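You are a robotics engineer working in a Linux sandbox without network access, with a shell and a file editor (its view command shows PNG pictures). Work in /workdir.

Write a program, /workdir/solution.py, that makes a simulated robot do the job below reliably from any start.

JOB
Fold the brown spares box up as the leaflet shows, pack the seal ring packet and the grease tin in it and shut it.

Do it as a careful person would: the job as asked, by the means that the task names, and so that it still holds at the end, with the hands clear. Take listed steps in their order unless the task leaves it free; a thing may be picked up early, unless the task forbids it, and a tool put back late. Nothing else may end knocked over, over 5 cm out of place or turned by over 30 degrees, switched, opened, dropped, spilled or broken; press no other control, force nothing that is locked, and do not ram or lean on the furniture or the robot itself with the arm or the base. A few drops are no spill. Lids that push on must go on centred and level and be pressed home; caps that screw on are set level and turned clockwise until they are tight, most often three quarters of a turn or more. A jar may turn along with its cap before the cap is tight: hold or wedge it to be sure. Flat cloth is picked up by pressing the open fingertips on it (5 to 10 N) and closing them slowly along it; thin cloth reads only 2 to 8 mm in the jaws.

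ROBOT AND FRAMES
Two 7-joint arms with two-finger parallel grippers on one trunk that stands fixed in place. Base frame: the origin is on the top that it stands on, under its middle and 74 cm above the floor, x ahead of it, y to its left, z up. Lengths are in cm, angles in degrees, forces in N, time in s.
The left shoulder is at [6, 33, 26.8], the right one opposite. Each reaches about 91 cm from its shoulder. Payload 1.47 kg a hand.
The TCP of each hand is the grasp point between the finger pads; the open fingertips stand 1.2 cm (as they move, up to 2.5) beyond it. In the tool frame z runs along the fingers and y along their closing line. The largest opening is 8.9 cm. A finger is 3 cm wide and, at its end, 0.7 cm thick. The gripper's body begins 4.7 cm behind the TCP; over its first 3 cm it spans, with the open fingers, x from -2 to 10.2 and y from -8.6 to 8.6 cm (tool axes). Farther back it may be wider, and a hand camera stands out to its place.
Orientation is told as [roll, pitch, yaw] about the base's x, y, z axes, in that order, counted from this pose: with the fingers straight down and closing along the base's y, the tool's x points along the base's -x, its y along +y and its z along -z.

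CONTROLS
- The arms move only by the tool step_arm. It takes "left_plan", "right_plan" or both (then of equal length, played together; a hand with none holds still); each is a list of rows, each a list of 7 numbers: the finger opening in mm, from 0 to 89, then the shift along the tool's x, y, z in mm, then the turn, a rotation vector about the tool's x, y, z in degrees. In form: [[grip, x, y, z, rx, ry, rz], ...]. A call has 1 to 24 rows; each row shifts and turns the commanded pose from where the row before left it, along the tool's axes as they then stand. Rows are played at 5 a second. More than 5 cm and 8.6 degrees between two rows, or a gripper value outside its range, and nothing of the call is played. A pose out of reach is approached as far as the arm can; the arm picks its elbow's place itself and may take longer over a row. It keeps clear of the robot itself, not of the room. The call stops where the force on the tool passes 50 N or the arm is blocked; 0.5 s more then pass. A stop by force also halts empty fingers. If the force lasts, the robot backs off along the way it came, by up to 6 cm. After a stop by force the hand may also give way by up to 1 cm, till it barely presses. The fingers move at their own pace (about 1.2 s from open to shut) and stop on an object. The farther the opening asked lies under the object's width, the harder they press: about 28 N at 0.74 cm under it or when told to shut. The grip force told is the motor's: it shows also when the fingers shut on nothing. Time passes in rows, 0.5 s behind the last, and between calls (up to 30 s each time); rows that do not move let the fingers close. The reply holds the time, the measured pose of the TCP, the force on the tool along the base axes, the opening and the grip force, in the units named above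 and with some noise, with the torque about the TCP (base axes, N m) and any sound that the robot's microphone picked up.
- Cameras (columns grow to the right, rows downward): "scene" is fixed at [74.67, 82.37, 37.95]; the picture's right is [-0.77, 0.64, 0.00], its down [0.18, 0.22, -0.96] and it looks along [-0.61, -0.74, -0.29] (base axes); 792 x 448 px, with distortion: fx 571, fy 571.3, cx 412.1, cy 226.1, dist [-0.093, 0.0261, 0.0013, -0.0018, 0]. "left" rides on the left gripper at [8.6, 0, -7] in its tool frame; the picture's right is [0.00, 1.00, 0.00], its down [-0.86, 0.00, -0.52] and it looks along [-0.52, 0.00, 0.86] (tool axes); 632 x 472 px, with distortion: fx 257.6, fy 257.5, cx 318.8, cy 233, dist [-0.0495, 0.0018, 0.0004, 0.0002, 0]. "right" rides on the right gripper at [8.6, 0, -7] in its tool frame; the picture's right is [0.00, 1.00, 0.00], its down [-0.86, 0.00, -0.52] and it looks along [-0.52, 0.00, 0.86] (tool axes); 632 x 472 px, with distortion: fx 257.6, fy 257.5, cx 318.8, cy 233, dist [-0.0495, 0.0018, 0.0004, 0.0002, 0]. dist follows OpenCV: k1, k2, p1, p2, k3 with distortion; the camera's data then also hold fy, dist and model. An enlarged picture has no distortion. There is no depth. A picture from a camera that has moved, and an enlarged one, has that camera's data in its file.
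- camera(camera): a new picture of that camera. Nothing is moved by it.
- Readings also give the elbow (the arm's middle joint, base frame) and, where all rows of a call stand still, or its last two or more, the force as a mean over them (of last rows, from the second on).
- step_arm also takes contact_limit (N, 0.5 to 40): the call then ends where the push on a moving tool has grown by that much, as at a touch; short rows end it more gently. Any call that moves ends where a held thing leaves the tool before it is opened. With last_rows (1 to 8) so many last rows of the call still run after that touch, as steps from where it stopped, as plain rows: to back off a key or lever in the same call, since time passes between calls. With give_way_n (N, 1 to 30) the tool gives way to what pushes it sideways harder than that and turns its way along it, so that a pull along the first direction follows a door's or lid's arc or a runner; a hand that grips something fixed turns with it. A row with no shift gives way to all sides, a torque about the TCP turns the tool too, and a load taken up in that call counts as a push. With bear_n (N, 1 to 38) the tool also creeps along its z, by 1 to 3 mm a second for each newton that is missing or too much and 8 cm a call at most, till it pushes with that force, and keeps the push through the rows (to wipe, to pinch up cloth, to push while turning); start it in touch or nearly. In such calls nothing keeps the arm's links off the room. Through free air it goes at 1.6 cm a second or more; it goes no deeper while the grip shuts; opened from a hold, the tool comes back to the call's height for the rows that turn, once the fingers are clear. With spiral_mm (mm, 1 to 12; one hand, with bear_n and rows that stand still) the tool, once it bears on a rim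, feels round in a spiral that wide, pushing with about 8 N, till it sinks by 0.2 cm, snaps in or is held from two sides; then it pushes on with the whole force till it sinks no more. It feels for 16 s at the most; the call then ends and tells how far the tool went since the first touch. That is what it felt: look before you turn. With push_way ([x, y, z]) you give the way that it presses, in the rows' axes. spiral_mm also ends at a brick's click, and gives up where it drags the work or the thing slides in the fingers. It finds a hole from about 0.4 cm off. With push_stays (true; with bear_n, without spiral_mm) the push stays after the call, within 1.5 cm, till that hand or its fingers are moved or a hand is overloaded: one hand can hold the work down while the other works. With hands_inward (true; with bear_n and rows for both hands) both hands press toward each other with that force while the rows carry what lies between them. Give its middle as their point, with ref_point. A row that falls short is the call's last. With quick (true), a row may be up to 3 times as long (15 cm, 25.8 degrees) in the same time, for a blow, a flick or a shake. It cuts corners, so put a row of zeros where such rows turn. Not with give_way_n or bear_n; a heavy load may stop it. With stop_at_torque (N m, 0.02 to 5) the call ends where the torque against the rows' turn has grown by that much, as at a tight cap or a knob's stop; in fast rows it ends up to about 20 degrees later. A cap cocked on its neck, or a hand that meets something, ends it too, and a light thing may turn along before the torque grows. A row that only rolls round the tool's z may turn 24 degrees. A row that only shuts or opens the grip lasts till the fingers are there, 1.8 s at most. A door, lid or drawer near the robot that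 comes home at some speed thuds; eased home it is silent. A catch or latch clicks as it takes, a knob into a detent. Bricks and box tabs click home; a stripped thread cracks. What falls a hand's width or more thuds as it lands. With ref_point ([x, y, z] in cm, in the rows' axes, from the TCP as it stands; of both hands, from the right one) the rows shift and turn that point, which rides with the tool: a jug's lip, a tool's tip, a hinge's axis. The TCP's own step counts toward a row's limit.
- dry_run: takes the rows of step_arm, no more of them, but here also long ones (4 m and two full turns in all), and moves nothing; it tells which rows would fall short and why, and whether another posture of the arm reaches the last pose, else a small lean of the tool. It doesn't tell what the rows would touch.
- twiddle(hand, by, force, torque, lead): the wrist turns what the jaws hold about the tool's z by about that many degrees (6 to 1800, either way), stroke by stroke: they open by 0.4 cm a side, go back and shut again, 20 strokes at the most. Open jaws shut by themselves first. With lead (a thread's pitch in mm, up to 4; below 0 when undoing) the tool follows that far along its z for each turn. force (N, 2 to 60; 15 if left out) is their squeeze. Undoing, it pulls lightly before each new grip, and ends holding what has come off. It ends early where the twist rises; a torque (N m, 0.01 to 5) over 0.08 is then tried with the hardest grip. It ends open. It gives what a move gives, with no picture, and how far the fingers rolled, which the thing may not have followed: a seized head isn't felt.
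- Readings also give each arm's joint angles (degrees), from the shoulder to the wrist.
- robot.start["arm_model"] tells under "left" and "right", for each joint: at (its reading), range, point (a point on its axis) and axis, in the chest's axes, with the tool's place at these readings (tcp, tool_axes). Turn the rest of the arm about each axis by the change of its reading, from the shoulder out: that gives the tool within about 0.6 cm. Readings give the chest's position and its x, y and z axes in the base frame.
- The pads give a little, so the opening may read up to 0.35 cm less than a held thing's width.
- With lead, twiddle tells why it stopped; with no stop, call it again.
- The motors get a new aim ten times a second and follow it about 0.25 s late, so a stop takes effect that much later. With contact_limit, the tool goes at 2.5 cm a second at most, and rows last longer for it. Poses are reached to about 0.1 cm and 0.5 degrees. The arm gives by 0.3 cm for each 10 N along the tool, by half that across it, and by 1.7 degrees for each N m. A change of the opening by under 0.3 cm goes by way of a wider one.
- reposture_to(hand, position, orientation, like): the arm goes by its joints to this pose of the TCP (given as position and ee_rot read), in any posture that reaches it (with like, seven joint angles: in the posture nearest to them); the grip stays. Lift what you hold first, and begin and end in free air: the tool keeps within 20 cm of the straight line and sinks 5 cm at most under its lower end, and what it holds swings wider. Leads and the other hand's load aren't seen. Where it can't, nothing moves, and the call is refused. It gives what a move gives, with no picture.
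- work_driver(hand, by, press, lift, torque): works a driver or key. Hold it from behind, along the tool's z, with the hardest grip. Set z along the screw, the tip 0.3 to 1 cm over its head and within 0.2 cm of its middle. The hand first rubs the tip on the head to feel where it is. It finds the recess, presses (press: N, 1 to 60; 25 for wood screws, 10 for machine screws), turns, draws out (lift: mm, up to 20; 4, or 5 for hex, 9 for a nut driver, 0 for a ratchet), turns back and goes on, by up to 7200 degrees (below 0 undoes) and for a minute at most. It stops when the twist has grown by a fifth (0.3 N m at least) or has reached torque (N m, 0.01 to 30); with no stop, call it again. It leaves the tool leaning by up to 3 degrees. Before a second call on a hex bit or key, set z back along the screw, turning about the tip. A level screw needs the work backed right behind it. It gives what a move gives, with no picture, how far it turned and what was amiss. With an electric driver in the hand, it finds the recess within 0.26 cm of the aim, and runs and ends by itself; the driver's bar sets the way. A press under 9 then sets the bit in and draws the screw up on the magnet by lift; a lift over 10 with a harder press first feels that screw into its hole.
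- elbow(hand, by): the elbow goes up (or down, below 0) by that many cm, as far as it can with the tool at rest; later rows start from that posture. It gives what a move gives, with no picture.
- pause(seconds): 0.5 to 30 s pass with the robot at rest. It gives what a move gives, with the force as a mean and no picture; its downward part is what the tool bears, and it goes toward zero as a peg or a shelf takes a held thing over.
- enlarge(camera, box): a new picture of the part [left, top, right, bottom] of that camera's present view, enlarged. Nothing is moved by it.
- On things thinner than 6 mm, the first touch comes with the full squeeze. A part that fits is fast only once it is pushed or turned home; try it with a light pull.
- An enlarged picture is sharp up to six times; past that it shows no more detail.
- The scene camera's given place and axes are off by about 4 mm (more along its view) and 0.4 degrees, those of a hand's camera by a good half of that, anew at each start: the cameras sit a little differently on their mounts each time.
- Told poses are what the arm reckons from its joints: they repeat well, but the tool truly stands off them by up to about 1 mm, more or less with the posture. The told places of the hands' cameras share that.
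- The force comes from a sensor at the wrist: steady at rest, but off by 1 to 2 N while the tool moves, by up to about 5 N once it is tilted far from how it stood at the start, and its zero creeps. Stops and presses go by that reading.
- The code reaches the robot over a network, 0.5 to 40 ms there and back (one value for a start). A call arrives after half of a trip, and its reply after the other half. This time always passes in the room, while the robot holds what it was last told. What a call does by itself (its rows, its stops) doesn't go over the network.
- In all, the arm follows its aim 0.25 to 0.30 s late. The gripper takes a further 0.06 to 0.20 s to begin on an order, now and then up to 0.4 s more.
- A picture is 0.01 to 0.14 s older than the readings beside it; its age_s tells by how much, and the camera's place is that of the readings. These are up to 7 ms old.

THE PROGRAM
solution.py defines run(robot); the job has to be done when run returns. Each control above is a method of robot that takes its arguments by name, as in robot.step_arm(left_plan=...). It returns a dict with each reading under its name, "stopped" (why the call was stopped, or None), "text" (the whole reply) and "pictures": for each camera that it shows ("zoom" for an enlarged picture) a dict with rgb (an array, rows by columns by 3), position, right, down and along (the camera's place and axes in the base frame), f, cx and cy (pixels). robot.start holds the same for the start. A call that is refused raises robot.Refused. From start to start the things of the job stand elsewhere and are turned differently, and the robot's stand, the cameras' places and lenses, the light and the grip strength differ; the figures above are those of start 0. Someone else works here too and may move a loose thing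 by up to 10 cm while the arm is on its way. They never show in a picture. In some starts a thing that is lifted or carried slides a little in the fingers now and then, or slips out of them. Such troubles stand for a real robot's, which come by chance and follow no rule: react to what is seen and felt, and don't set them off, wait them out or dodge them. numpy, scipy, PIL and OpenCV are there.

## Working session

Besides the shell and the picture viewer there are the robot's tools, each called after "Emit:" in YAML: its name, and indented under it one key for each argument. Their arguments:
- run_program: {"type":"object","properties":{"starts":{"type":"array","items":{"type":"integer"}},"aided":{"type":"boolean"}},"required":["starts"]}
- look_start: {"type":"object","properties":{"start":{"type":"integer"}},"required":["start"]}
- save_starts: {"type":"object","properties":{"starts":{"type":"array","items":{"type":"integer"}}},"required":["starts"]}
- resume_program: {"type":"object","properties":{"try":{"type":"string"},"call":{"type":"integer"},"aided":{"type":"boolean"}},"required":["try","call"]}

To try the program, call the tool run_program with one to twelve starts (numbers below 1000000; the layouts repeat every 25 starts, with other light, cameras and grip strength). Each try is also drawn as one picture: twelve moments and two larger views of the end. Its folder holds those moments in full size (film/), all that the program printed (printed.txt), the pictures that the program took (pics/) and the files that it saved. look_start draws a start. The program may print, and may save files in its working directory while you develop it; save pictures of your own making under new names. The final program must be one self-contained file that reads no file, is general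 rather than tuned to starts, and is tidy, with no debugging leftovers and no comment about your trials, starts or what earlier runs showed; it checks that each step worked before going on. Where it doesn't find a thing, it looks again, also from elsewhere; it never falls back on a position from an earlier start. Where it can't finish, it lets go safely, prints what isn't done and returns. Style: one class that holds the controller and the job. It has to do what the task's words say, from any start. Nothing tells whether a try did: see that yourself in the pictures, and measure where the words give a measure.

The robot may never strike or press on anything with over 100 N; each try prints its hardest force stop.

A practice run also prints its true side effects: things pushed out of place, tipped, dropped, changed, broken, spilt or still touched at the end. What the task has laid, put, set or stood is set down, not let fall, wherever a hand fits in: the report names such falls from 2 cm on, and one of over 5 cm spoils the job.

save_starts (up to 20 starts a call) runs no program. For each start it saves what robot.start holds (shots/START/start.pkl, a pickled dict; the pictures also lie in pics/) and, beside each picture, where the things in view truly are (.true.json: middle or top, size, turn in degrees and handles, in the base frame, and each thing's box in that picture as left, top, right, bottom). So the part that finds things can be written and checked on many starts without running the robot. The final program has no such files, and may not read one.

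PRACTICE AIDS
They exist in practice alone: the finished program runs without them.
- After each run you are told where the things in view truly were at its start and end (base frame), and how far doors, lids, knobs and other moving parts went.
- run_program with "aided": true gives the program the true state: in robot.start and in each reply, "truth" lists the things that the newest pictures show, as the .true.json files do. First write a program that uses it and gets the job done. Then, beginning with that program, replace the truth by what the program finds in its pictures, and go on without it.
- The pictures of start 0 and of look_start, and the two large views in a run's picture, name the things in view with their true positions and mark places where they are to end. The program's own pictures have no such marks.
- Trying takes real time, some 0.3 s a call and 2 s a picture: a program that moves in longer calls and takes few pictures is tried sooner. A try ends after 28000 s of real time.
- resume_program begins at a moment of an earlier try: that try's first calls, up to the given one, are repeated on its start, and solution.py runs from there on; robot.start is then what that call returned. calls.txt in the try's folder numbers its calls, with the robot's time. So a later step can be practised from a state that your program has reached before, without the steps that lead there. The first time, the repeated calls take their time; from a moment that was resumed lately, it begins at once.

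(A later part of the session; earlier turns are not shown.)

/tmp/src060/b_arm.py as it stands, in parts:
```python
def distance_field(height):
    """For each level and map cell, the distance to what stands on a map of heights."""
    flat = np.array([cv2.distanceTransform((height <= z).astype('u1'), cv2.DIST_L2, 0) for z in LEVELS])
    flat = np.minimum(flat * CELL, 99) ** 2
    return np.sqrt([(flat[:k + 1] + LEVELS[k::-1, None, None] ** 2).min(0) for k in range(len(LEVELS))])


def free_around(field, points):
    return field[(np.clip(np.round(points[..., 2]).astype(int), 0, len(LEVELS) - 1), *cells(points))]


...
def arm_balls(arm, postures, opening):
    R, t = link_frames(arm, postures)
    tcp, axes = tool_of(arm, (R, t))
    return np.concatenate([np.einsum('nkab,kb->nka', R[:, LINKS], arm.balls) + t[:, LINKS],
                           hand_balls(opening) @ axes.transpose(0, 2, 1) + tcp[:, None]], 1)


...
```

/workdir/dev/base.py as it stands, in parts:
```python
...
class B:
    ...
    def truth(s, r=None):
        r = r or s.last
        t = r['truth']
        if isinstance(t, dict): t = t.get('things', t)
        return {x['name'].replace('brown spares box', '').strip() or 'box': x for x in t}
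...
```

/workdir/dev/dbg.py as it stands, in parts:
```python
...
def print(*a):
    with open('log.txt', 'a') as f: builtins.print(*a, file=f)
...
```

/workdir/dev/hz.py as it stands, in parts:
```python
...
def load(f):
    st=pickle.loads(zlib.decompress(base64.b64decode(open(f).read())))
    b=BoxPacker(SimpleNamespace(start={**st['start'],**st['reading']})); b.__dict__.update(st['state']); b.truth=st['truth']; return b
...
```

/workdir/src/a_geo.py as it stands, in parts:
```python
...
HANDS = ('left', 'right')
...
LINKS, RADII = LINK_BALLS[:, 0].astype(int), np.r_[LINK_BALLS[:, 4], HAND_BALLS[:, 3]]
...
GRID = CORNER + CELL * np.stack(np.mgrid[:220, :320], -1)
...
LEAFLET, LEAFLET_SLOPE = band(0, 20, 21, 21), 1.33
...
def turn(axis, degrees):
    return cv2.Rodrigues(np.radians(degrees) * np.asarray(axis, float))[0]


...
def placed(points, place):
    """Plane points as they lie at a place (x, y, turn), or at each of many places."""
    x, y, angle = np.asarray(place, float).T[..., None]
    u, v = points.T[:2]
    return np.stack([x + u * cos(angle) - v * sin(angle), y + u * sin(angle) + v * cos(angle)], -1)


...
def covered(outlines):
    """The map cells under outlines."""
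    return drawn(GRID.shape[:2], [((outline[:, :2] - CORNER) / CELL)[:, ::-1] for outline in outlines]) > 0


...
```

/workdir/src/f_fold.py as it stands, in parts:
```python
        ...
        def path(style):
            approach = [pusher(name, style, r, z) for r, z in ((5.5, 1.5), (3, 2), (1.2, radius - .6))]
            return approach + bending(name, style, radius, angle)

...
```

Emit:
run_program:
  starts: [11,13,17,9,0,7,15,21]
  aided: true

```text
start 11: the program ran to its end; ended at 1238 s after 746 calls; force stops 2, the hardest at 63 N; side effects: none; picture: runs/065_start11/film.png
truly, at the start (base frame, cm): brown spares box middle [17.1, -8.4, 0.2], turned -177.0 degrees; seal ring packet middle [4.1, 18.0, 0.9], turned -76.0 degrees; brown spares box inside top [17.1, -8.5, 0.3], turned -177.0 degrees; grease tin middle [16.7, 26.1, 0.9], turned -47.0 degrees; marker pen middle [45.0, 34.0, 0.9], turned -70.0 degrees; leaflet middle [43.8, -10.6, 13.3], turned -93.0 degrees; parts bin middle [49.0, 71.0, 6.3], turned -90.0 degrees; brown spares box left front ear middle [28.2, 4.5, 0.2], turned to -0.0 degrees (shut 90.0, open 0.0); brown spares box left side middle [28.9, -7.7, 0.2], turned to 0.0 degrees (shut 90.0, open 0.0); brown spares box front wall middle [16.4, 3.9, 0.2], turned to -0.0 degrees (shut 90.0, open 0.0); brown spares box wall top middle [16.2, 6.9, 0.2], turned to -0.0 degrees (shut 90.0, open 0.0); brown spares box inner wall middle [16.0, 9.8, 0.2], turned to -0.0 degrees (shut 90.0, open 0.0); brown spares box left back ear middle [29.6, -19.9, 0.2], turned to 0.0 degrees (shut 90.0, open 0.0)
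truly, at the end (base frame, cm): brown spares box middle [20.9, 5.5, 0.2], turned 175.0 degrees; seal ring packet middle [47.4, 22.3, 0.9], turned -93.0 degrees; brown spares box inside top [20.9, 5.3, 0.3], turned 175.0 degrees; grease tin middle [31.1, 41.6, 0.9], turned -50.0 degrees; brown spares box wall top middle [21.7, 14.8, 5.6], turned to 71.8 degrees (shut 90.0, open 0.0); brown spares box inner wall middle [21.6, 14.2, 3.1], turned to 101.7 degrees (shut 90.0, open 0.0); brown spares box front wall middle [21.7, 15.1, 2.8], turned to 89.3 degrees (shut 90.0, open 0.0); brown spares box left front ear middle [27.9, 14.3, 2.9], turned to 89.6 degrees (shut 90.0, open 0.0); brown spares box left side middle [30.1, 4.7, 2.8], turned to 88.9 degrees (shut 90.0, open 0.0); brown spares box lid middle [18.9, -18.6, 0.2], turned to 0.1 degrees (shut 90.0, open 0.0); brown spares box right side middle [11.7, 6.2, 2.8], turned to 89.1 degrees (shut 90.0, open 0.0); brown spares box left back ear middle [26.4, -4.1, 2.9], turned to 94.1 degrees (shut 90.0, open 0.0); brown spares box right back ear middle [13.9, -3.0, 2.9], turned to 96.9 degrees (shut 90.0, open 0.0); brown spares box back wall middle [19.9, -6.8, 0.2], turned to -0.1 degrees (shut 90.0, open 0.0); brown spares box left lid wing middle [29.7, -19.8, 0.2], turned to 0.2 degrees (shut 90.0, open 0.0); brown spares box right lid wing middle [8.2, -18.1, 0.2], turned to 0.2 degrees (shut 90.0, open 0.0)
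truly, parts that move: brown spares box left front ear turns from 90 (shut) to 0 (open) degrees: -0 at the start, -22.5 to 144.7 on the way, 89.6 at the end; brown spares box left side turns from 90 (shut) to 0 (open) degrees: 0 at the start, 0 to 144.4 on the way, 88.9 at the end; brown spares box front wall turns from 90 (shut) to 0 (open) degrees: -0 at the start, -0 to 90.5 on the way, 89.3 at the end; brown spares box wall top turns from 90 (shut) to 0 (open) degrees: -0 at the start, -0.2 to 97.1 on the way, 71.8 at the end; brown spares box inner wall turns from 90 (shut) to 0 (open) degrees: -0 at the start, -0 to 107.1 on the way, 101.7 at the end; brown spares box left back ear turns from 90 (shut) to 0 (open) degrees: 0 at the start, -22.4 to 165.1 on the way, 94.1 at the end; brown spares box back wall turns from 90 (shut) to 0 (open) degrees: -0 at the start, -2.2 to 0.2 on the way, -0.1 at the end; brown spares box left lid wing turns from 90 (shut) to 0 (open) degrees: 0 at the start, 0 to 0.2 on the way, 0.2 at the end

start 13: the program ran to its end; ended at 1453 s after 826 calls; force stops 0; side effects: none; picture: runs/065_start13/film.png
truly, at the start (base frame, cm): brown spares box middle [16.5, -7.0, 0.2], turned 173.0 degrees; seal ring packet middle [2.6, 21.1, 0.9], turned 29.0 degrees; brown spares box inside top [16.5, -7.1, 0.3], turned 173.0 degrees; leaflet middle [43.6, -19.4, 13.3], turned -95.0 degrees; parts bin middle [49.0, 71.0, 6.3], turned -90.0 degrees; brown spares box left front ear middle [29.8, 3.7, 0.2], turned to -0.0 degrees (shut 90.0, open 0.0); marker pen middle [45.0, 34.0, 0.9], turned -70.0 degrees; brown spares box left side middle [28.3, -8.5, 0.2], turned to 0.0 degrees (shut 90.0, open 0.0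); brown spares box front wall middle [18.1, 5.3, 0.2], turned to -0.0 degrees (shut 90.0, open 0.0); brown spares box wall top middle [18.5, 8.2, 0.2], turned to -0.0 degrees (shut 90.0, open 0.0); brown spares box inner wall middle [18.9, 11.1, 0.2], turned to -0.0 degrees (shut 90.0, open 0.0); brown spares box left back ear middle [26.7, -20.6, 0.2], turned to 0.0 degrees (shut 90.0, open 0.0)
truly, at the end (base frame, cm): brown spares box inside top [23.4, 3.0, 0.3], turned -177.0 degrees; leaflet middle [44.1, -24.9, 13.3], turned -114.0 degrees; brown spares box wall top middle [22.9, 12.5, 5.5], turned to 81.2 degrees (shut 90.0, open 0.0); brown spares box lid middle [23.4, 2.5, 5.3], turned to 92.7 degrees (shut 90.0, open 0.0); brown spares box right lid wing middle [14.9, 2.4, 3.3], turned to 94.5 degrees (shut 90.0, open 0.0); brown spares box right side middle [14.2, 2.7, 2.8], turned to 89.5 degrees (shut 90.0, open 0.0); brown spares box lid flap middle [22.9, 11.7, 3.0], turned to 87.1 degrees (shut 90.0, open 0.0); brown spares box inner wall middle [22.9, 12.1, 2.9], turned to 97.9 degrees (shut 90.0, open 0.0); brown spares box front wall middle [22.9, 12.8, 2.8], turned to 89.5 degrees (shut 90.0, open 0.0); brown spares box left front ear middle [29.1, 12.8, 2.8], turned to 89.6 degrees (shut 90.0, open 0.0); brown spares box left lid wing middle [32.1, 3.2, 3.2], turned to 90.0 degrees (shut 90.0, open 0.0); brown spares box back wall middle [23.8, -6.6, 2.8], turned to 88.0 degrees (shut 90.0, open 0.0); brown spares box left side middle [32.5, 3.6, 2.8], turned to 89.7 degrees (shut 90.0, open 0.0)
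truly, parts that move: brown spares box left front ear turns from 90 (shut) to 0 (open) degrees: -0 at the start, -18.8 to 140.2 on the way, 89.6 at the end; brown spares box left side turns from 90 (shut) to 0 (open) degrees: 0 at the start, 0 to 143.1 on the way, 89.7 at the end; brown spares box front wall turns from 90 (shut) to 0 (open) degrees: -0 at the start, -0 to 90.5 on the way, 89.5 at the end; brown spares box wall top turns from 90 (shut) to 0 (open) degrees: -0 at the start, -0 to 97.1 on the way, 81.2 at the end; brown spares box inner wall turns from 90 (shut) to 0 (open) degrees: -0 at the start, -0 to 108.1 on the way, 97.9 at the end; brown spares box left back ear turns from 90 (shut) to 0 (open) degrees: 0 at the start, -18.8 to 166.8 on the way, 92.3 at the end; brown spares box left lid wing turns from 90 (shut) to 0 (open) degrees: 0 at the start, 0 to 162.1 on the way, 90 at the end; brown spares box back wall turns from 90 (shut) to 0 (open) degrees: -0 at the start, -1.7 to 90.6 on the way, 88 at the end

start 17: the program ran to its end; ended at 1948 s after 1057 calls; force stops 0; side effects: none; picture: runs/065_start17/film.png
truly, at the start (base frame, cm): brown spares box middle [17.0, -9.6, 0.2], turned 180.0 degrees; seal ring packet middle [-0.3, 16.5, 0.9], turned -168.0 degrees; brown spares box inside top [17.0, -9.8, 0.3], turned 180.0 degrees; grease tin middle [17.2, 25.3, 0.9], turned -58.0 degrees; leaflet middle [44.1, -23.5, 13.3], turned -94.0 degrees; marker pen middle [45.0, 34.0, 0.9], turned -70.0 degrees; brown spares box left side middle [28.8, -9.6, 0.2], turned to 0.0 degrees (shut 90.0, open 0.0); brown spares box left front ear middle [28.9, 2.6, 0.2], turned to -0.0 degrees (shut 90.0, open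 0.0); brown spares box left back ear middle [28.8, -21.9, 0.2], turned to 0.0 degrees (shut 90.0, open 0.0); brown spares box inner wall middle [17.1, 8.7, 0.2], turned to -0.0 degrees (shut 90.0, open 0.0); brown spares box left lid wing middle [27.7, -34.1, 0.2], turned to 0.0 degrees (shut 90.0, open 0.0); brown spares box front wall middle [17.1, 2.7, 0.2], turned to -0.0 degrees (shut 90.0, open 0.0); brown spares box back wall middle [17.0, -21.9, 0.2], turned to -0.0 degrees (shut 90.0, open 0.0); brown spares box wall top middle [17.1, 5.7, 0.2], turned to -0.0 degrees (shut 90.0, open 0.0)
truly, at the end (base frame, cm): brown spares box middle [21.7, 6.0, 0.2], turned 176.0 degrees; brown spares box inside top [21.6, 5.8, 0.3], turned 176.0 degrees; brown spares box wall top middle [22.4, 15.3, 5.5], turned to 81.6 degrees (shut 90.0, open 0.0); leaflet middle [45.9, -23.0, 13.3], turned -98.0 degrees; brown spares box lid middle [21.6, 5.4, 5.1], turned to 93.8 degrees (shut 90.0, open 0.0); brown spares box inner wall middle [22.3, 15.0, 2.9], turned to 97.6 degrees (shut 90.0, open 0.0); brown spares box front wall middle [22.4, 15.7, 2.8], turned to 89.5 degrees (shut 90.0, open 0.0); brown spares box lid flap middle [22.3, 14.5, 2.6], turned to 86.1 degrees (shut 90.0, open 0.0); brown spares box left front ear middle [28.6, 14.9, 2.8], turned to 89.6 degrees (shut 90.0, open 0.0); brown spares box left lid wing middle [30.0, 5.0, 3.1], turned to 97.6 degrees (shut 90.0, open 0.0); brown spares box left side middle [30.8, 5.3, 2.8], turned to 89.7 degrees (shut 90.0, open 0.0); brown spares box right lid wing middle [13.2, 6.3, 3.1], turned to 96.6 degrees (shut 90.0, open 0.0); brown spares box right side middle [12.5, 6.7, 2.8], turned to 89.8 degrees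 (shut 90.0, open 0.0); brown spares box back wall middle [20.9, -3.7, 2.8], turned to 88.2 degrees (shut 90.0, open 0.0); marker pen middle [45.0, 34.0, 0.9], turned -70.0 degrees
truly, parts that move: brown spares box left side turns from 90 (shut) to 0 (open) degrees: 0 at the start, 0 to 143.1 on the way, 89.7 at the end; brown spares box left front ear turns from 90 (shut) to 0 (open) degrees: -0 at the start, -18.8 to 142.5 on the way, 89.6 at the end; brown spares box left back ear turns from 90 (shut) to 0 (open) degrees: 0 at the start, -18.8 to 160.6 on the way, 91.5 at the end; brown spares box inner wall turns from 90 (shut) to 0 (open) degrees: -0 at the start, -0 to 108 on the way, 97.6 at the end; brown spares box left lid wing turns from 90 (shut) to 0 (open) degrees: 0 at the start, 0 to 163.1 on the way, 97.6 at the end; brown spares box front wall turns from 90 (shut) to 0 (open) degrees: -0 at the start, -0.3 to 90.5 on the way, 89.5 at the end; brown spares box back wall turns from 90 (shut) to 0 (open) degrees: -0 at the start, -2.2 to 90.6 on the way, 88.2 at the end; brown spares box wall top turns from 90 (shut) to 0 (open) degrees: -0 at the start, -0.1 to 96.3 on the way, 81.6 at the end

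start 9: the program ran to its end; ended at 1378 s after 757 calls; force stops 0; side effects: none; picture: runs/065_start9/film.png
truly, at the start (base frame, cm): brown spares box middle [21.0, -11.8, 0.2], turned -174.0 degrees; seal ring packet middle [3.9, 12.1, 0.9], turned 53.0 degrees; brown spares box inside top [21.0, -11.9, 0.3], turned -174.0 degrees; grease tin middle [15.0, 18.3, 0.9], turned -152.0 degrees; leaflet middle [47.5, -8.3, 13.3], turned -89.0 degrees; brown spares box left side middle [32.8, -10.6, 0.2], turned to 0.0 degrees (shut 90.0, open 0.0); brown spares box left front ear middle [31.5, 1.6, 0.2], turned to -0.0 degrees (shut 90.0, open 0.0); brown spares box left back ear middle [34.0, -22.8, 0.2], turned to 0.0 degrees (shut 90.0, open 0.0); marker pen middle [45.0, 34.0, 0.9], turned -70.0 degrees; brown spares box front wall middle [19.8, 0.5, 0.2], turned to -0.0 degrees (shut 90.0, open 0.0); brown spares box back wall middle [22.3, -24.0, 0.2], turned to -0.0 degrees (shut 90.0, open 0.0); brown spares box left lid wing middle [34.3, -35.0, 0.2], turned to 0.0 degrees (shut 90.0, open 0.0); brown spares box wall top middle [19.5, 3.5, 0.2], turned to -0.0 degrees (shut 90.0, open 0.0); brown spares box inner wall middle [19.2, 6.4, 0.2], turned to -0.0 degrees (shut 90.0, open 0.0); brown spares box lid middle [23.5, -35.8, 0.2], turned to 0.0 degrees (shut 90.0, open 0.0)
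truly, at the end (base frame, cm): brown spares box middle [21.7, 6.1, 0.2], turned 180.0 degrees; seal ring packet middle [35.0, 40.1, 0.9], turned 90.0 degrees; brown spares box inside top [21.7, 5.9, 0.3], turned 180.0 degrees; grease tin middle [20.1, 42.0, 0.9], turned -39.0 degrees; brown spares box wall top middle [21.7, 15.5, 5.5], turned to 80.5 degrees (shut 90.0, open 0.0); brown spares box left front ear middle [27.9, 15.4, 2.8], turned to 89.6 degrees (shut 90.0, open 0.0); brown spares box inner wall middle [21.7, 15.1, 3.0], turned to 98.6 degrees (shut 90.0, open 0.0); brown spares box front wall middle [21.7, 15.8, 2.8], turned to 89.5 degrees (shut 90.0, open 0.0); brown spares box right lid wing middle [13.1, -18.4, 2.3], turned to 95.8 degrees (shut 90.0, open 0.0); brown spares box left side middle [30.8, 6.1, 2.8], turned to 90.1 degrees (shut 90.0, open 0.0); brown spares box right front ear middle [15.4, 15.5, 2.9], turned to 89.6 degrees (shut 90.0, open 0.0); brown spares box lid middle [21.6, -18.0, 0.2], turned to -1.3 degrees (shut 90.0, open 0.0); brown spares box right back ear middle [15.4, -3.0, 2.9], turned to 94.2 degrees (shut 90.0, open 0.0); brown spares box left lid wing middle [30.2, -18.4, 2.3], turned to 94.7 degrees (shut 90.0, open 0.0); brown spares box right side middle [12.5, 6.1, 2.8], turned to 88.7 degrees (shut 90.0, open 0.0); brown spares box back wall middle [21.7, -6.2, 0.2], turned to 1.2 degrees (shut 90.0, open 0.0)
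truly, parts that move: brown spares box left side turns from 90 (shut) to 0 (open) degrees: 0 at the start, 0 to 146.2 on the way, 90.1 at the end; brown spares box left front ear turns from 90 (shut) to 0 (open) degrees: -0 at the start, -27.6 to 144.3 on the way, 89.6 at the end; brown spares box left back ear turns from 90 (shut) to 0 (open) degrees: 0 at the start, -27.6 to 164.7 on the way, 92.7 at the end; brown spares box front wall turns from 90 (shut) to 0 (open) degrees: -0 at the start, -0 to 90.5 on the way, 89.5 at the end; brown spares box back wall turns from 90 (shut) to 0 (open) degrees: -0 at the start, -2 to 90.4 on the way, 1.2 at the end; brown spares box left lid wing turns from 90 (shut) to 0 (open) degrees: 0 at the start, 0 to 160.6 on the way, 94.7 at the end; brown spares box wall top turns from 90 (shut) to 0 (open) degrees: -0 at the start, -0 to 93.5 on the way, 80.5 at the end; brown spares box inner wall turns from 90 (shut) to 0 (open) degrees: -0 at the start, -0 to 108.1 on the way, 98.6 at the end

start 0: the program ran to its end; ended at 1334 s after 759 calls; force stops 0; side effects: none; picture: runs/065_start0/film.png
truly, at the start (base frame, cm): brown spares box middle [18.3, 13.9, 0.2], turned 12.0 degrees; seal ring packet middle [23.2, -24.3, 0.9], turned -33.0 degrees; brown spares box inside top [18.3, 14.1, 0.3], turned 12.0 degrees; grease tin middle [13.3, -19.0, 0.9], turned -20.0 degrees; brown spares box right side middle [29.9, 16.4, 0.2], turned to 0.0 degrees (shut 90.0, open 0.0); brown spares box right front ear middle [32.4, 4.4, 0.2], turned to -0.0 degrees (shut 90.0, open 0.0); brown spares box right back ear middle [27.3, 28.4, 0.2], turned to 0.0 degrees (shut 90.0, open 0.0); brown spares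 box front wall middle [20.9, 1.8, 0.2], turned to -0.0 degrees (shut 90.0, open 0.0); brown spares box wall top middle [21.5, -1.1, 0.2], turned to -0.0 degrees (shut 90.0, open 0.0); brown spares box inner wall middle [22.2, -3.9, 0.2], turned to -0.0 degrees (shut 90.0, open 0.0); brown spares box back wall middle [15.7, 25.9, 0.2], turned to -0.0 degrees (shut 90.0, open 0.0); brown spares box right lid wing middle [23.7, 40.1, 0.2], turned to 0.0 degrees (shut 90.0, open 0.0); brown spares box left side middle [6.8, 11.4, 0.2], turned to 0.0 degrees (shut 90.0, open 0.0)
truly, at the end (base frame, cm): brown spares box inside top [26.0, 0.0, 0.3], turned -16.0 degrees; brown spares box wall top middle [23.4, -9.2, 5.5], turned to 81.1 degrees (shut 90.0, open 0.0); brown spares box lid middle [26.2, 0.5, 5.3], turned to 92.7 degrees (shut 90.0, open 0.0); brown spares box lid flap middle [23.7, -8.4, 3.0], turned to 87.2 degrees (shut 90.0, open 0.0); brown spares box inner wall middle [23.5, -8.8, 2.9], turned to 98.0 degrees (shut 90.0, open 0.0); brown spares box front wall middle [23.3, -9.5, 2.8], turned to 89.5 degrees (shut 90.0, open 0.0); brown spares box right lid wing middle [34.3, -2.2, 3.2], turned to 95.7 degrees (shut 90.0, open 0.0); brown spares box right side middle [34.8, -2.7, 2.8], turned to 89.9 degrees (shut 90.0, open 0.0); brown spares box left lid wing middle [17.7, 2.5, 3.2], turned to 89.9 degrees (shut 90.0, open 0.0); brown spares box back wall middle [28.7, 9.2, 2.8], turned to 88.0 degrees (shut 90.0, open 0.0); brown spares box left side middle [17.2, 2.3, 2.8], turned to 89.6 degrees (shut 90.0, open 0.0)
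truly, parts that move: brown spares box right side turns from 90 (shut) to 0 (open) degrees: 0 at the start, 0 to 142.3 on the way, 89.9 at the end; brown spares box right front ear turns from 90 (shut) to 0 (open) degrees: -0 at the start, -16.8 to 139.5 on the way, 89.6 at the end; brown spares box right back ear turns from 90 (shut) to 0 (open) degrees: 0 at the start, -16.8 to 167 on the way, 92.9 at the end; brown spares box front wall turns from 90 (shut) to 0 (open) degrees: -0 at the start, -0 to 90.5 on the way, 89.5 at the end; brown spares box wall top turns from 90 (shut) to 0 (open) degrees: -0 at the start, -0.2 to 97.1 on the way, 81.1 at the end; brown spares box inner wall turns from 90 (shut) to 0 (open) degrees: -0 at the start, -0 to 108.1 on the way, 98 at the end; brown spares box back wall turns from 90 (shut) to 0 (open) degrees: -0 at the start, -2.1 to 90.6 on the way, 88 at the end; brown spares box right lid wing turns from 90 (shut) to 0 (open) degrees: 0 at the start, 0 to 162.5 on the way, 95.7 at the end

start 7: the program ran to its end; ended at 757 s after 441 calls; force stops 0; side effects: none; picture: runs/065_start7/film.png
truly, at the start (base frame, cm): brown spares box middle [13.4, 16.4, 0.2], turned 2.0 degrees; seal ring packet middle [13.9, -13.6, 0.9], turned 168.0 degrees; brown spares box inside top [13.4, 16.5, 0.3], turned 2.0 degrees; grease tin middle [14.7, -22.1, 0.9], turned -174.0 degrees; brown spares box right side middle [25.2, 16.7, 0.2], turned to 0.0 degrees (shut 90.0, open 0.0); brown spares box right front ear middle [25.6, 4.5, 0.2], turned to -0.0 degrees (shut 90.0, open 0.0); brown spares box right back ear middle [24.8, 29.0, 0.2], turned to 0.0 degrees (shut 90.0, open 0.0); brown spares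 box front wall middle [13.8, 4.0, 0.2], turned to -0.0 degrees (shut 90.0, open 0.0); brown spares box wall top middle [13.9, 1.0, 0.2], turned to -0.0 degrees (shut 90.0, open 0.0); brown spares box inner wall middle [14.0, -1.9, 0.2], turned to -0.0 degrees (shut 90.0, open 0.0); brown spares box back wall middle [13.0, 28.7, 0.2], turned to -0.0 degrees (shut 90.0, open 0.0); brown spares box right lid wing middle [23.4, 41.2, 0.2], turned to 0.0 degrees (shut 90.0, open 0.0)
truly, at the end (base frame, cm): brown spares box middle [24.9, -3.1, 0.2], turned 3.0 degrees; seal ring packet middle [-6.4, -19.5, 0.9], turned -180.0 degrees; brown spares box inside top [24.9, -3.0, 0.3], turned 3.0 degrees; grease tin middle [23.1, -28.9, 0.9], turned 170.0 degrees; brown spares box right front ear middle [31.9, -12.5, 3.1], turned to 81.1 degrees (shut 90.0, open 0.0); brown spares box right side middle [34.3, -2.6, 2.8], turned to 83.9 degrees (shut 90.0, open 0.0); brown spares box inner wall middle [25.5, -15.0, 5.9], turned to 69.4 degrees (shut 90.0, open 0.0); brown spares box right back ear middle [30.9, 6.5, 3.1], turned to 90.6 degrees (shut 90.0, open 0.0); brown spares box right lid wing middle [34.3, 21.9, 0.2], turned to 0.0 degrees (shut 90.0, open 0.0); brown spares box wall top middle [25.6, -16.9, 3.9], turned to 31.3 degrees (shut 90.0, open 0.0); brown spares box lid middle [23.5, 20.9, 0.2], turned to 0.0 degrees (shut 90.0, open 0.0); brown spares box front wall middle [25.5, -14.8, 1.9], turned to 40.5 degrees (shut 90.0, open 0.0); brown spares box back wall middle [24.2, 9.2, 0.2], turned to -0.0 degrees (shut 90.0, open 0.0); brown spares box left back ear middle [17.8, 5.6, 3.1], turned to 94.1 degrees (shut 90.0, open 0.0); brown spares box lid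 flap middle [22.9, 32.3, 0.2], turned to 0.3 degrees (shut 90.0, open 0.0); brown spares box left front ear middle [18.8, -13.4, 3.1], turned to 78.8 degrees (shut 90.0, open 0.0)
truly, parts that move: brown spares box right side turns from 90 (shut) to 0 (open) degrees: 0 at the start, 0 to 142.9 on the way, 83.9 at the end; brown spares box right front ear turns from 90 (shut) to 0 (open) degrees: -0 at the start, -18.4 to 143.2 on the way, 81.1 at the end; brown spares box right back ear turns from 90 (shut) to 0 (open) degrees: 0 at the start, -18.4 to 160.1 on the way, 90.6 at the end; brown spares box front wall turns from 90 (shut) to 0 (open) degrees: -0 at the start, -0 to 90.7 on the way, 40.5 at the end; brown spares box wall top turns from 90 (shut) to 0 (open) degrees: -0 at the start, -0.1 to 59 on the way, 31.3 at the end; brown spares box inner wall turns from 90 (shut) to 0 (open) degrees: -0 at the start, -0 to 123.5 on the way, 69.4 at the end; brown spares box back wall turns from 90 (shut) to 0 (open) degrees: -0 at the start, -2.7 to 1.7 on the way, -0 at the end; brown spares box right lid wing turns from 90 (shut) to 0 (open) degrees: 0 at the start, 0 to 0 on the way, 0 at the end

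start 15: the program ran to its end; ended at 1099 s after 646 calls; force stops 0; side effects: none; picture: runs/065_start15/film.png
truly, at the start (base frame, cm): brown spares box middle [11.2, -15.7, 0.2], turned 2.0 degrees; seal ring packet middle [18.9, -43.7, 0.9], turned 54.0 degrees; brown spares box inside top [11.2, -15.5, 0.3], turned 2.0 degrees; grease tin middle [7.6, -53.0, 0.9], turned 102.0 degrees; brown spares box right back ear middle [22.5, -3.0, 0.2], turned to 0.0 degrees (shut 90.0, open 0.0); brown spares box right lid wing middle [21.0, 9.2, 0.2], turned to 0.0 degrees (shut 90.0, open 0.0); brown spares box right side middle [23.0, -15.2, 0.2], turned to 0.0 degrees (shut 90.0, open 0.0); brown spares box right front ear middle [23.5, -27.5, 0.2], turned to -0.0 degrees (shut 90.0, open 0.0); brown spares box back wall middle [10.7, -3.4, 0.2], turned to -0.0 degrees (shut 90.0, open 0.0); marker pen middle [-25.0, -64.0, 0.9], turned 110.0 degrees; brown spares box lid middle [10.2, 8.4, 0.2], turned to 0.0 degrees (shut 90.0, open 0.0)
truly, at the end (base frame, cm): brown spares box middle [20.8, -6.3, 0.2], turned -6.0 degrees; seal ring packet middle [18.9, -43.7, 0.9], turned 54.0 degrees; brown spares box inside top [20.8, -6.1, 0.3], turned -6.0 degrees; grease tin middle [7.6, -53.0, 0.9], turned 102.0 degrees; brown spares box wall top middle [19.8, -15.6, 5.5], turned to 80.7 degrees (shut 90.0, open 0.0); brown spares box left side middle [11.6, -5.3, 2.8], turned to 88.7 degrees (shut 90.0, open 0.0); brown spares box inner wall middle [19.9, -15.2, 3.0], turned to 98.4 degrees (shut 90.0, open 0.0); brown spares box right lid wing middle [31.9, 17.2, 2.4], turned to 89.6 degrees (shut 90.0, open 0.0); brown spares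 box front wall middle [19.8, -15.9, 2.8], turned to 89.5 degrees (shut 90.0, open 0.0); brown spares box left lid wing middle [14.8, 18.9, 2.4], turned to 94.8 degrees (shut 90.0, open 0.0); brown spares box lid middle [23.2, 17.7, 0.3], turned to -2.1 degrees (shut 90.0, open 0.0); brown spares box lid flap middle [24.2, 27.5, 2.4], turned to 70.9 degrees (shut 90.0, open 0.0); brown spares box right back ear middle [27.9, 2.1, 2.8], turned to 94.6 degrees (shut 90.0, open 0.0); brown spares box left back ear middle [15.5, 3.5, 2.9], turned to 91.8 degrees (shut 90.0, open 0.0); brown spares box right front ear middle [26.0, -16.2, 2.8], turned to 89.6 degrees (shut 90.0, open 0.0); brown spares box back wall middle [22.0, 6.0, 0.2], turned to 2.1 degrees (shut 90.0, open 0.0)
truly, parts that move: brown spares box right back ear turns from 90 (shut) to 0 (open) degrees: 0 at the start, -16.3 to 165.9 on the way, 94.6 at the end; brown spares box right lid wing turns from 90 (shut) to 0 (open) degrees: 0 at the start, 0 to 162.3 on the way, 89.6 at the end; brown spares box right side turns from 90 (shut) to 0 (open) degrees: 0 at the start, 0 to 142 on the way, 89.7 at the end; brown spares box right front ear turns from 90 (shut) to 0 (open) degrees: -0 at the start, -16.3 to 147.2 on the way, 89.6 at the end; brown spares box back wall turns from 90 (shut) to 0 (open) degrees: -0 at the start, -2.2 to 90.6 on the way, 2.1 at the end; brown spares box lid turns from 90 (shut) to 0 (open) degrees: 0 at the start, -2.8 to 0.1 on the way, -2.1 at the end; brown spares box lid flap turns from 90 (shut) to 0 (open) degrees: 0 at the start, 0 to 123.9 on the way, 70.9 at the end; brown spares box front wall turns from 90 (shut) to 0 (open) degrees: -0 at the start, -0 to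 90.5 on the way, 89.5 at the end

start 21: the program ran to its end; ended at 1341 s after 726 calls; force stops 0; side effects: none; picture: runs/065_start21/film.png
truly, at the start (base frame, cm): brown spares box middle [17.1, 14.6, 0.2], turned 19.0 degrees; seal ring packet middle [25.9, -12.7, 0.9], turned 70.0 degrees; brown spares box inside top [17.0, 14.8, 0.3], turned 19.0 degrees; grease tin middle [16.2, -13.8, 0.9], turned 51.0 degrees; brown spares box right front ear middle [32.2, 6.9, 0.2], turned to -0.0 degrees (shut 90.0, open 0.0); brown spares box inner wall middle [23.0, -2.7, 0.2], turned to -0.0 degrees (shut 90.0, open 0.0); brown spares box wall top middle [22.1, 0.1, 0.2], turned to -0.0 degrees (shut 90.0, open 0.0); brown spares box front wall middle [21.1, 2.9, 0.2], turned to -0.0 degrees (shut 90.0, open 0.0); brown spares box right side middle [28.2, 18.5, 0.2], turned to 0.0 degrees (shut 90.0, open 0.0); brown spares box right back ear middle [24.2, 30.0, 0.2], turned to 0.0 degrees (shut 90.0, open 0.0); brown spares box left front ear middle [9.9, -0.8, 0.2], turned to -0.0 degrees (shut 90.0, open 0.0); brown spares box right lid wing middle [19.2, 41.3, 0.2], turned to 0.0 degrees (shut 90.0, open 0.0)
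truly, at the end (base frame, cm): brown spares box middle [26.8, -3.1, 0.2], turned -1.0 degrees; brown spares box wall top middle [26.6, -12.5, 5.5], turned to 80.6 degrees (shut 90.0, open 0.0); brown spares box lid middle [26.8, -2.4, 5.3], turned to 93.0 degrees (shut 90.0, open 0.0); brown spares box inner wall middle [26.6, -12.1, 3.0], turned to 98.5 degrees (shut 90.0, open 0.0); brown spares box lid flap middle [26.6, -11.7, 2.9], turned to 86.9 degrees (shut 90.0, open 0.0); brown spares box front wall middle [26.6, -12.8, 2.8], turned to 89.5 degrees (shut 90.0, open 0.0); brown spares box right front ear middle [32.8, -12.6, 2.8], turned to 89.6 degrees (shut 90.0, open 0.0); brown spares box right lid wing middle [35.5, -2.9, 3.2], turned to 90.0 degrees (shut 90.0, open 0.0); brown spares box right side middle [35.9, -3.3, 2.8], turned to 89.8 degrees (shut 90.0, open 0.0); brown spares box back wall middle [27.0, 6.6, 2.8], turned to 88.1 degrees (shut 90.0, open 0.0); brown spares box left side middle [17.6, -2.9, 2.8], turned to 89.5 degrees (shut 90.0, open 0.0)
truly, parts that move: brown spares box right front ear turns from 90 (shut) to 0 (open) degrees: -0 at the start, -19.9 to 148 on the way, 89.6 at the end; brown spares box inner wall turns from 90 (shut) to 0 (open) degrees: -0 at the start, -0 to 108.3 on the way, 98.5 at the end; brown spares box wall top turns from 90 (shut) to 0 (open) degrees: -0 at the start, -0.2 to 93.8 on the way, 80.6 at the end; brown spares box front wall turns from 90 (shut) to 0 (open) degrees: -0 at the start, -0 to 90.7 on the way, 89.5 at the end; brown spares box right side turns from 90 (shut) to 0 (open) degrees: 0 at the start, 0 to 143.4 on the way, 89.8 at the end; brown spares box right back ear turns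 from 90 (shut) to 0 (open) degrees: 0 at the start, -19.8 to 168.7 on the way, 93.6 at the end; brown spares box left front ear turns from 90 (shut) to 0 (open) degrees: -0 at the start, -16.5 to 141.9 on the way, 89.6 at the end; brown spares box right lid wing turns from 90 (shut) to 0 (open) degrees: 0 at the start, 0 to 162 on the way, 90 at the end
```

```bash
cd /workdir; dev/c 065 11,13,17,9,0,7,15,21 | cut -c1-330 | head -120
```

```text
== 11 #17 @17,-8,183 g? 
set packet aside: held134 !stopped in row 10 (right hand): the held thing left the tool #144 
move box: BUMP 183 leaflet [0.3 -0.1 0. 0.] reposture_to right [136.1 42.9 -125.7 140.9 -126.2 -46.4 #190 @19,0,180 
move box: BUMP 198 leaflet [0.7 0. 0. -0.2] reposture_to left [34. -35.3 -23.2 148.4 55.4 45. -37.7] FORCE198 #221 @21,8,177 #250 fS=52/52 nS=48/51 
near side: #287 disturbed 281 [-17.2 -8.9 -8.5] #321 nS=84/85 nFE=0/-12 nBE=0/-12 
move box: #343 @22,0,168 g[0.2 0.5] BUMP 349 leaflet [-5.5 3.9 0. 0.4] reposture_to right [36.9 -34.6 -7.1 138. -31.5 51.4 -14 FORCE349 BUMP 350 leaflet [0.9 0.9 0. -0.8] reposture_to right [59.2 -10.8 -32.2 140.7 -74.8 -4.8 - BUMP 361 leaflet [-0.2 3.2 0. 0.4] reposture_to left [148.5 3.9 -129.4 144. -95.5 -42.3 -1 BUMP 363 lea
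far front ear: r1.2 BUMP 420 leaflet [2.1 -0.7 0. -0.8] step_arm [28.7 -7.5 10.2 147.7 1.9 39.9 -153.6] [28.4  BUMP 426 leaflet [0.3 -0.1 0. -0.2] step_arm [28.4 2.8 10.4 150.3 -1.3 26.7 -151.5] [34.7  #435 fS=80/81 fFE=84/82 s[1.5 -5.] g[0.2 0.5] 
far back ear: BUMP 445 leaflet [1.1 -0.5 0. 0.4] step_arm [-14.6 39.7 95.5 139.1 127.6 -47.5 -74.6] [-4. #462 fBE=96/94 s[1.5 -5.] 
near back ear: #480 nBE=-12/-12 s[1.5 -5.] disturbed 472 [-8.1 2.3 20.2] #499 s[1.5 -5.] disturbed 492 [-11. 3.2 28.1] room 0.5 -> [16.2 0. 180.] 1.4 20s 
move box: #518 @17,-0,180 fS=80/85 s[1.5 -5.] r0.1 #546 nBE=96/97 s[1.5 -5.] 
move box: #566 @22,6,174 s[1.5 -5.] #592 nS=87/86 s[1.5 -5.] 
roll front wall over: !the front wall is not doubled up. #641 err[0.4 0.1 -1.3] FW=92/90 WT=60/70 IW=15/107 fS=94/90 fFE=84/90 nS=86/90 s[1.5 -5.] 
lock front wall: #746 IW=15/102 s[1.5 -5.] END t1238 real 1045 cpu 128
== 13 #17 @16,-7,173 
set packet aside: disturbed 24 [0. 0.1 0.] [-0. 0.1 0.5] #34 
set packet aside: disturbed 59 [0. 0.1 -0.2] [0.1 0.4 1.] #67 
set tin aside: r0.5 #91 
move box: r0.4 #110 @21,2,172 
far side: #176 disturbed 166 [-2.2 0.3 -4.5] #201 fS=82/84 fFE=0/-6 fBE=0/-6 
near front ear: r0.8 rf #262 nS=80/80 nFE=84/85 
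near back ear: r1.1 BUMP 338 leaflet [-4.9 -4.7 0. -3.6] reposture_to right [25.9 -42.6 -8.6 151.2 -130.5 -21. BUMP 339 leaflet [1. -0.5 0. 0.] reposture_to right [36.9 -26.9 -17.1 139. -20.1 69.1 -121 #341 @20,4,166 nBE=96/94 
roll front wall over: BUMP 374 leaflet [3.5 0.2 0. -0.6] reposture_to right [42.1 -41.6 -13.3 138.3 2.2 92.8 -13 #417 FW=90/90 WT=90/76 IW=90/103 fS=90/88 fFE=90/90 nFE=90/90 
move box: #460 @24,9,168 #514 
move box: #535 @22,9,162 #563 BW=3/4 fG=48/51 nG=52/52 
move box: #581 @26,12,156 #610 fG=95/96 
move box: #632 @25,15,180 #659 nG=93/95 
pack packet: disturbed 718 [0. 0. -0.1] [3.6 -6.1 0.5] #741 
move box: r0.9 BUMP 773 leaflet [0.9 -0.5 0. 0.4] step_arm [73.3 -37.1 -38.6 123.1 157.9 -87.8 -137.9] [7 #780 @23,3,180 r-0.1 #825 @23,3,183 BW=88/88 L=91/93 FL=89/87 nBE=96/91 g[-0.7 -0.2] The box is folded, packed and shut. END t1453 real 1204 cpu 135
== 17 #16 @17,-10,180 
move box: #59 @20,-0,174 
move box: #83 @22,5,167 
move box: BUMP 105 leaflet [1.2 0.4 0. -0.6] reposture_to left [-60.7 15.8 93.3 136.1 48.8 56.4 -44. #120 #153 fS=52/51 nS=50/51 
move box: #229 @26,6,156 #255 nS=81/80 nFE=84/85 
move box: #323 @23,3,174 fS=76/84 #351 nBE=97/96 
square sides: #369 fS=84/84 disturbed 361 [-0.2 -6.1 -1.2] #395 nS=84/85 
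back wall up: BUMP 502 leaflet [0.6 0.1 0. -0.2] reposture_to right [22.4 -16.1 1.2 141.9 -145.5 -56.1 - #506 
move box: #528 @27,6,150 r0.8 #556 BW=2/4 fG=48/51 nG=52/52 
move box: #576 @24,12,162 #605 fG=95/96 
near wing: #622 disturbed 614 [14.8 25.6 10.] r1.4 #638 disturbed 631 [-1.5 6.1 -13.9] room 0.8 -> [24.5 3. 174.] 2.0 10s 
move box: #656 @24,3,174 r0.3 #683 BW=0/1 nG=95/95 
move box: #701 @24,12,180 #740 FL=75/74 nG=95/90 
move box: #811 @25,3,174 r-0.5 touch842 !a wing does not go in. #850 BW=8/58 L=15/20 
move box: rf #873 @25,3,162 BW=9/4 r-0.2 #894 BW=2/0 L=15/16 disturbed 884 [11. 0. 0.] r0.7 #931 L=15/2 FL=73/83 fG=108/98 
near wing: room 0.9 -> 0.8 11s r0.8 #950 FL=73/80 nG=103/90 disturbed 941 [-3.1 23. 9.] r1.3 #969 L=15/5 disturbed 961 [0.5 27.1 -1.2] r0.3 #996 L=15/2 nG=108/97 
move box: #1016 @21,6,174 FL=73/74 r-0.5 #1056 BW=92/88 L=91/94 FL=89/86 The box is folded, packed and shut. END t1947 real 1667 cpu 230
== 9 #16 @21,-12,186 
set packet aside: #58 @23,-14,181 g[-1.7 -0.2] 
set packet aside: r0.5 #78 g[-1.7 -0.2] 
set tin aside: disturbed 83 [0.1 -0.2 0.1] [1.6 0. -6.] #99 
set tin aside: r-0.3 disturbed 108 [0.1 0. 0.] [0.6 0.5 7.] disturbed 113 [0.1 0.1 -0.1] [-0.5 -0.5 -9.5] r0.0 rf #136 
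move box: BUMP 139 leaflet [0.4 -0.2 0. 0.2] reposture_to right [-85.3 22.4 105.8 123.5 -5.7 64.9 -1 BUMP 140 leaflet [0.5 -0.2 0. 0.2] reposture_to right [-6.2 -13.5 25.2 156. 91.9 33.4 -121 #156 @22,-4,182 
move box: #180 @22,4,184 
move box: #199 @21,6,185 #230 fS=51/52 nS=50/52 
near side: BUMP 268 leaflet [0.9 0. 0. -0.4] step_arm [137.3 -24.9 -99.4 150.1 -9.6 44. 55.5] [114.1  #277 disturbed 267 [-2.6 -1.4 11.] r1.3 #294 disturbed 286 [-7.9 -2.1 -28.5] #323 nS=83/84 nFE=0/-7 nBE=0/-7 
near front ear: r1.1 #348 @23,4,182 nS=73/73 nFE=92/92 
move box: #599 @24,3,162 fS=88/90 #632 BW=3/4 fG=47/51 nG=52/51 
move box: #654 @24,9,162 #685 fG=95/95 
move box: #731 @22,6,180 !the arms find no way there. #741 
flap: !the arms find no way there. #749 
flap: !the arms find no way there. #756 END t1378 real 1199 cpu 183
== 0 #17 @18,14,12 
set tin aside: rf rf held62 !stopped in row 15 (left hand): the held thing left the tool; #71 
set tin aside: r0.9 #93 
move box: #114 @22,4,8 
move box: #135 @25,-5,4 
pack packet: r0.2 #626 
pack tin: disturbed 680 [0. 0.1 0.] [0.1 -0.2 -82.] #685 
move box: #706 @25,0,-12 r0.9 #756 @26,-0,-16 BW=89/88 L=91/93 FL=89/87 s[-0.5 0.4] g[-0.8 0.2] The box is folded, packed and shut. END t1334 real 1075 cpu 92
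== 7 #17 @13,16,2 
set packet aside: r1.0 held33 !stopped in row 1 (left hand): the held thing left the tool;  #43 
set tin aside: #60 g? 
move box: r0.2 #80 @18,7,4 g? 
move box: rf r0.9 #100 @23,-2,4 g? 
move box: #117 @24,-6,2 g? #149 fS=52/53 nS=53/52 g? 
far side: #175 fS=83/84 fFE=0/-6 fBE=0/-6 g? 
near side: #204 nS=83/84 nFE=0/-7 nBE=0/-7 g? 
near front ear: #229 @26,-3,5 nS=74/75 nFE=84/77 g? 
roll front wall over: !an ear is in the way. #403 FW=40/40 WT=40/31 IW=58/69 nFE=90/79 
roll front wall over: !an ear is in the way. #440 WT=78/31 IW=15/69 END t757 real 671 cpu 52
== 15 #17 @11,-16,2 
move box: r-1.3 SHORT 39 [ (row 2: the arm would meet the other arm; short by 1.0 cm and 0.0 degrees)] SHORT 40 [ (row 1: the arm would meet the other arm; short by 1.0 cm and 0.0 degrees)] SHORT 42 [ (row 1: the arm would meet the other arm; short by 0.9 cm and 0.0 degrees)] SHORT 43 [ (row 2: the arm would meet the other arm; 
move box: #71 @20,-6,2 #108 fS=52/52 nS=44/51 
move box: #186 @21,0,0 r1.4 #204 nFE=-10/-9 disturbed 197 [5.5 1. 0.] #230 nS=78/79 nFE=84/84 
move box: #426 @20,-6,0 #479 
move box: #594 @21,-6,-6 #623 FL=70/71 fG=94/90 
pack packet: !the arms find no way there. #627 
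pack packet: !the arms find no way there. #631 
pack packet: !the arms find no way there. #635 
pack packet: !the arms find no way there. #640 
pack packet: !the arms find no way there. #645 END t1099 real 896 cpu 93
== 21 #15 @17,14,19 
set tin aside: #56 !the box is not in sight. #64 
move box: r0.8 #87 @21,5,13 
move box: #110 @24,-4,6 
move box: #126 @25,-6,4 
pack tin: r1.2 disturbed 618 [0. -0.8 0.] [1.1 -1.1 9.5] disturbed 623 [0. 0.2 0.] [-1.4 1.1 -1.] #649 
move box: #671 @27,-3,0 r1.3 #725 BW=88/88 L=88/93 FL=89/87 nBE=96/90 The box is folded, packed and shut. END t1341 real 1129 cpu 144
```

```bash
cd /workdir; cat > dev/bump.py <<'EOF'
import sys; sys.path.insert(0,'/workdir/dev')
from hz import *
for run in sys.argv[1:]:
    sts=sorted(int(re.findall(r's(\d+)\.st',f)[0]) for f in glob.glob(f'/workdir/runs/{run}/s*.st'))
    for l in open(f'/workdir/runs/{run}/log.txt'):
        if 'BUMP' in l and 'leaflet' in l:
            n=int(l.split()[1]); arr=[np.array(a.split(),float) for a in re.findall(r'\[(.*?)\]',l)]
            b=load(f'/workdir/runs/{run}/s{max(s for s in sts if s<n)}.st')
            T=b.truth['leaflet']; tl=np.r_[placed(np.array([[0,-9.65]]),np.r_[T['centre'][:2],T['yaw']])[0],T['yaw']%360]
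            off=tl-b.leaflet; b.leaflet=tl; b.unknown[:]=0; b.items={}; b.table[:]=1
            h=np.zeros(GRID.shape[:2]); board = covered([placed(LEAFLET, b.leaflet)]); h[board] = .5 + LEAFLET_SLOPE * (GRID[board] - b.leaflet[:2]) @ turn(Z, b.leaflet[2])[:2, 1]
            F=distance_field(h); out=[]
            hands=[h for h in HANDS if ' '+h in l] or HANDS
            for i,hand in enumerate(hands):
                q=np.linspace(arr[1+2*i],arr[2+2*i],41); B=arm_balls(b.arm[hand],q,np.full(41,89.)); d=free_around(F,B)-RADII
                k,j=np.unravel_index(d.argmin(),d.shape); out.append('%s min %.1f at %d/40 ball %d %s ends %.1f %.1f dq %s'%(hand[0],d.min(),k,j,B[k,j],d[0].min(),d[-1].min(),np.round(q[-1]-q[0]).astype(int)))
            print(run[4:],n,arr[0][:2],'off',off,'repo' in l,*out)
EOF
python3 dev/bump.py 065_start11 065_start13 065_start17 065_start9 | sed 's/  */ /g' | cut -c1-260
```

```text
start11 183 [ 0.3 -0.1] off [0.2 0.4 1. ] True r min 3.5 at 17/40 ball 38 [ 51.5 -14.8 31.4] ends 7.6 11.7 dq [ 5 8 -14 8 90 90 1]
start11 198 [0.7 0. ] off [0.5 0.3 1. ] True l min 2.9 at 38/40 ball 39 [49.3 12.1 25.1] ends 10.7 2.9 dq [ 59 -2 -31 -6 39 -54 -23]
start11 349 [-5.5 3.9] off [1.2 0.5 0. ] True r min 2.8 at 34/40 ball 39 [51.9 -7.2 29.3] ends 11.5 3.4 dq [ 22 24 -25 3 -43 -56 16]
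start11 350 [0.9 0.9] off [1.2 0.5 0. ] True r min 3.3 at 1/40 ball 39 [49.9 -4.4 27.1] ends 3.4 12.2 dq [ 69 -37 -25 -8 14 102 222]
start11 361 [-0.2 3.2] off [1.2 0.5 0. ] True l min 6.9 at 39/40 ball 38 [44.9 9.1 25.1] ends 9.3 7.3 dq [ 7 -31 33 13 142 -47 52]
start11 363 [0.3 0.2] off [1.2 0.5 0. ] True l min 6.6 at 0/40 ball 38 [44.5 10.1 24.5] ends 6.6 28.3 dq [-50 11 72 -37 111 19 4]
start11 374 [ 0.4 -0.1] off [-3.3 8.8 -1. ] False l min -0.7 at 39/40 ball 32 [33.6 2.2 7.4] ends 2.8 -0.7 dq [ 13 -1 -17 2 -5 -10 0] r min 20.8 at 0/40 ball 0 [ 6. -33. 5.] ends 20.8 20.8 dq [ -1 8 0 2 -2 -10 1]
start11 420 [ 2.1 -0.7] off [-2.8 8.9 -2. ] False l min -0.7 at 36/40 ball 38 [35.5 14.3 4.4] ends 2.5 -0.7 dq [ 0 10 0 3 -3 -13 2] r min 7.4 at 39/40 ball 39 [22.6 -5.4 3.4] ends 11.2 7.4 dq [ 9 8 -19 0 -16 -12 8]
start11 426 [ 0.3 -0.1] off [-2.8 8.9 -2. ] False l min -1.2 at 0/40 ball 38 [35.5 14.2 3.9] ends -1.2 5.5 dq [ 6 -6 9 7 4 -1 12] r min 7.4 at 0/40 ball 39 [22.5 -5.3 2.6] ends 7.4 7.4 dq [0 0 0 0 0 0 0]
start11 445 [ 1.1 -0.5] off [-0.4 8.9 -7. ] False l min 7.8 at 39/40 ball 32 [29.1 3.6 11.4] ends 12.1 7.8 dq [ 10 -2 -15 4 -10 11 8] r min -1.5 at 37/40 ball 35 [ 34.7 -20.8 7.5] ends 2.0 -1.5 dq [-1 9 0 1 2 10 -5]
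start13 338 [-4.9 -4.7] off [-0. -0.1 1. ] True r min 3.5 at 33/40 ball 38 [ 48.4 -23.7 28.2] ends 16.8 5.7 dq [ 11 16 -9 -12 110 90 6]
start13 339 [ 1. -0.5] off [-0. -0.1 1. ] True r min 5.7 at 0/40 ball 38 [ 41.9 -23.1 23.5] ends 5.7 19.8 dq [ 7 -8 1 -6 20 23 -21]
start13 374 [3.5 0.2] off [ -3.2 -2.3 -17. ] True r min 1.1 at 24/40 ball 38 [ 51.5 -15.9 27.5] ends 13.6 8.9 dq [ 36 13 -55 20 -74 -117 129]
start13 773 [ 0.9 -0.5] off [ 0.5 -1.7 -20. ] False l min 44.6 at 0/40 ball 38 [27. 27.6 33.5] ends 44.6 44.6 dq [0 0 0 0 0 0 0] r min 5.4 at 40/40 ball 38 [36.5 -2.6 3.4] ends 11.0 5.4 dq [-14 -17 4 24 10 -10 -14]
start17 105 [1.2 0.4] off [-0. 0.7 0. ] True l min 0.9 at 17/40 ball 38 [49.4 -1.8 21.1] ends 6.9 18.4 dq [ 17 12 -2 1 93 -106 105]
start17 502 [0.6 0.1] off [ 1.2 1.6 -3. ] True r min 10.1 at 39/40 ball 39 [ 44. -32.9 32.5] ends 18.5 10.5 dq [ -8 -37 -14 21 50 76 34]
start9 139 [ 0.4 -0.2] off [-0.1 0.5 -1. ] True r min -1.2 at 33/40 ball 38 [ 45.9 -12.6 11.2] ends 5.3 -0.2 dq [ 79 -36 -81 32 98 -32 24]
start9 140 [ 0.5 -0.2] off [-0.1 0.5 -1. ] True r min -0.7 at 1/40 ball 38 [ 46.9 -17.6 13.3] ends -0.2 14.0 dq [ 75 -25 -80 4 48 -86 -11]
start9 268 [0.9 0. ] off [ 0.8 -0.2 1. ] False l min 2.9 at 0/40 ball 32 [35.6 10.3 7.1] ends 2.9 7.1 dq [-23 -4 26 -2 0 13 4] r min 29.3 at 0/40 ball 0 [ 6. -33. 5.] ends 29.3 29.3 dq [-4 -9 4 -1 10 9 -7]
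```

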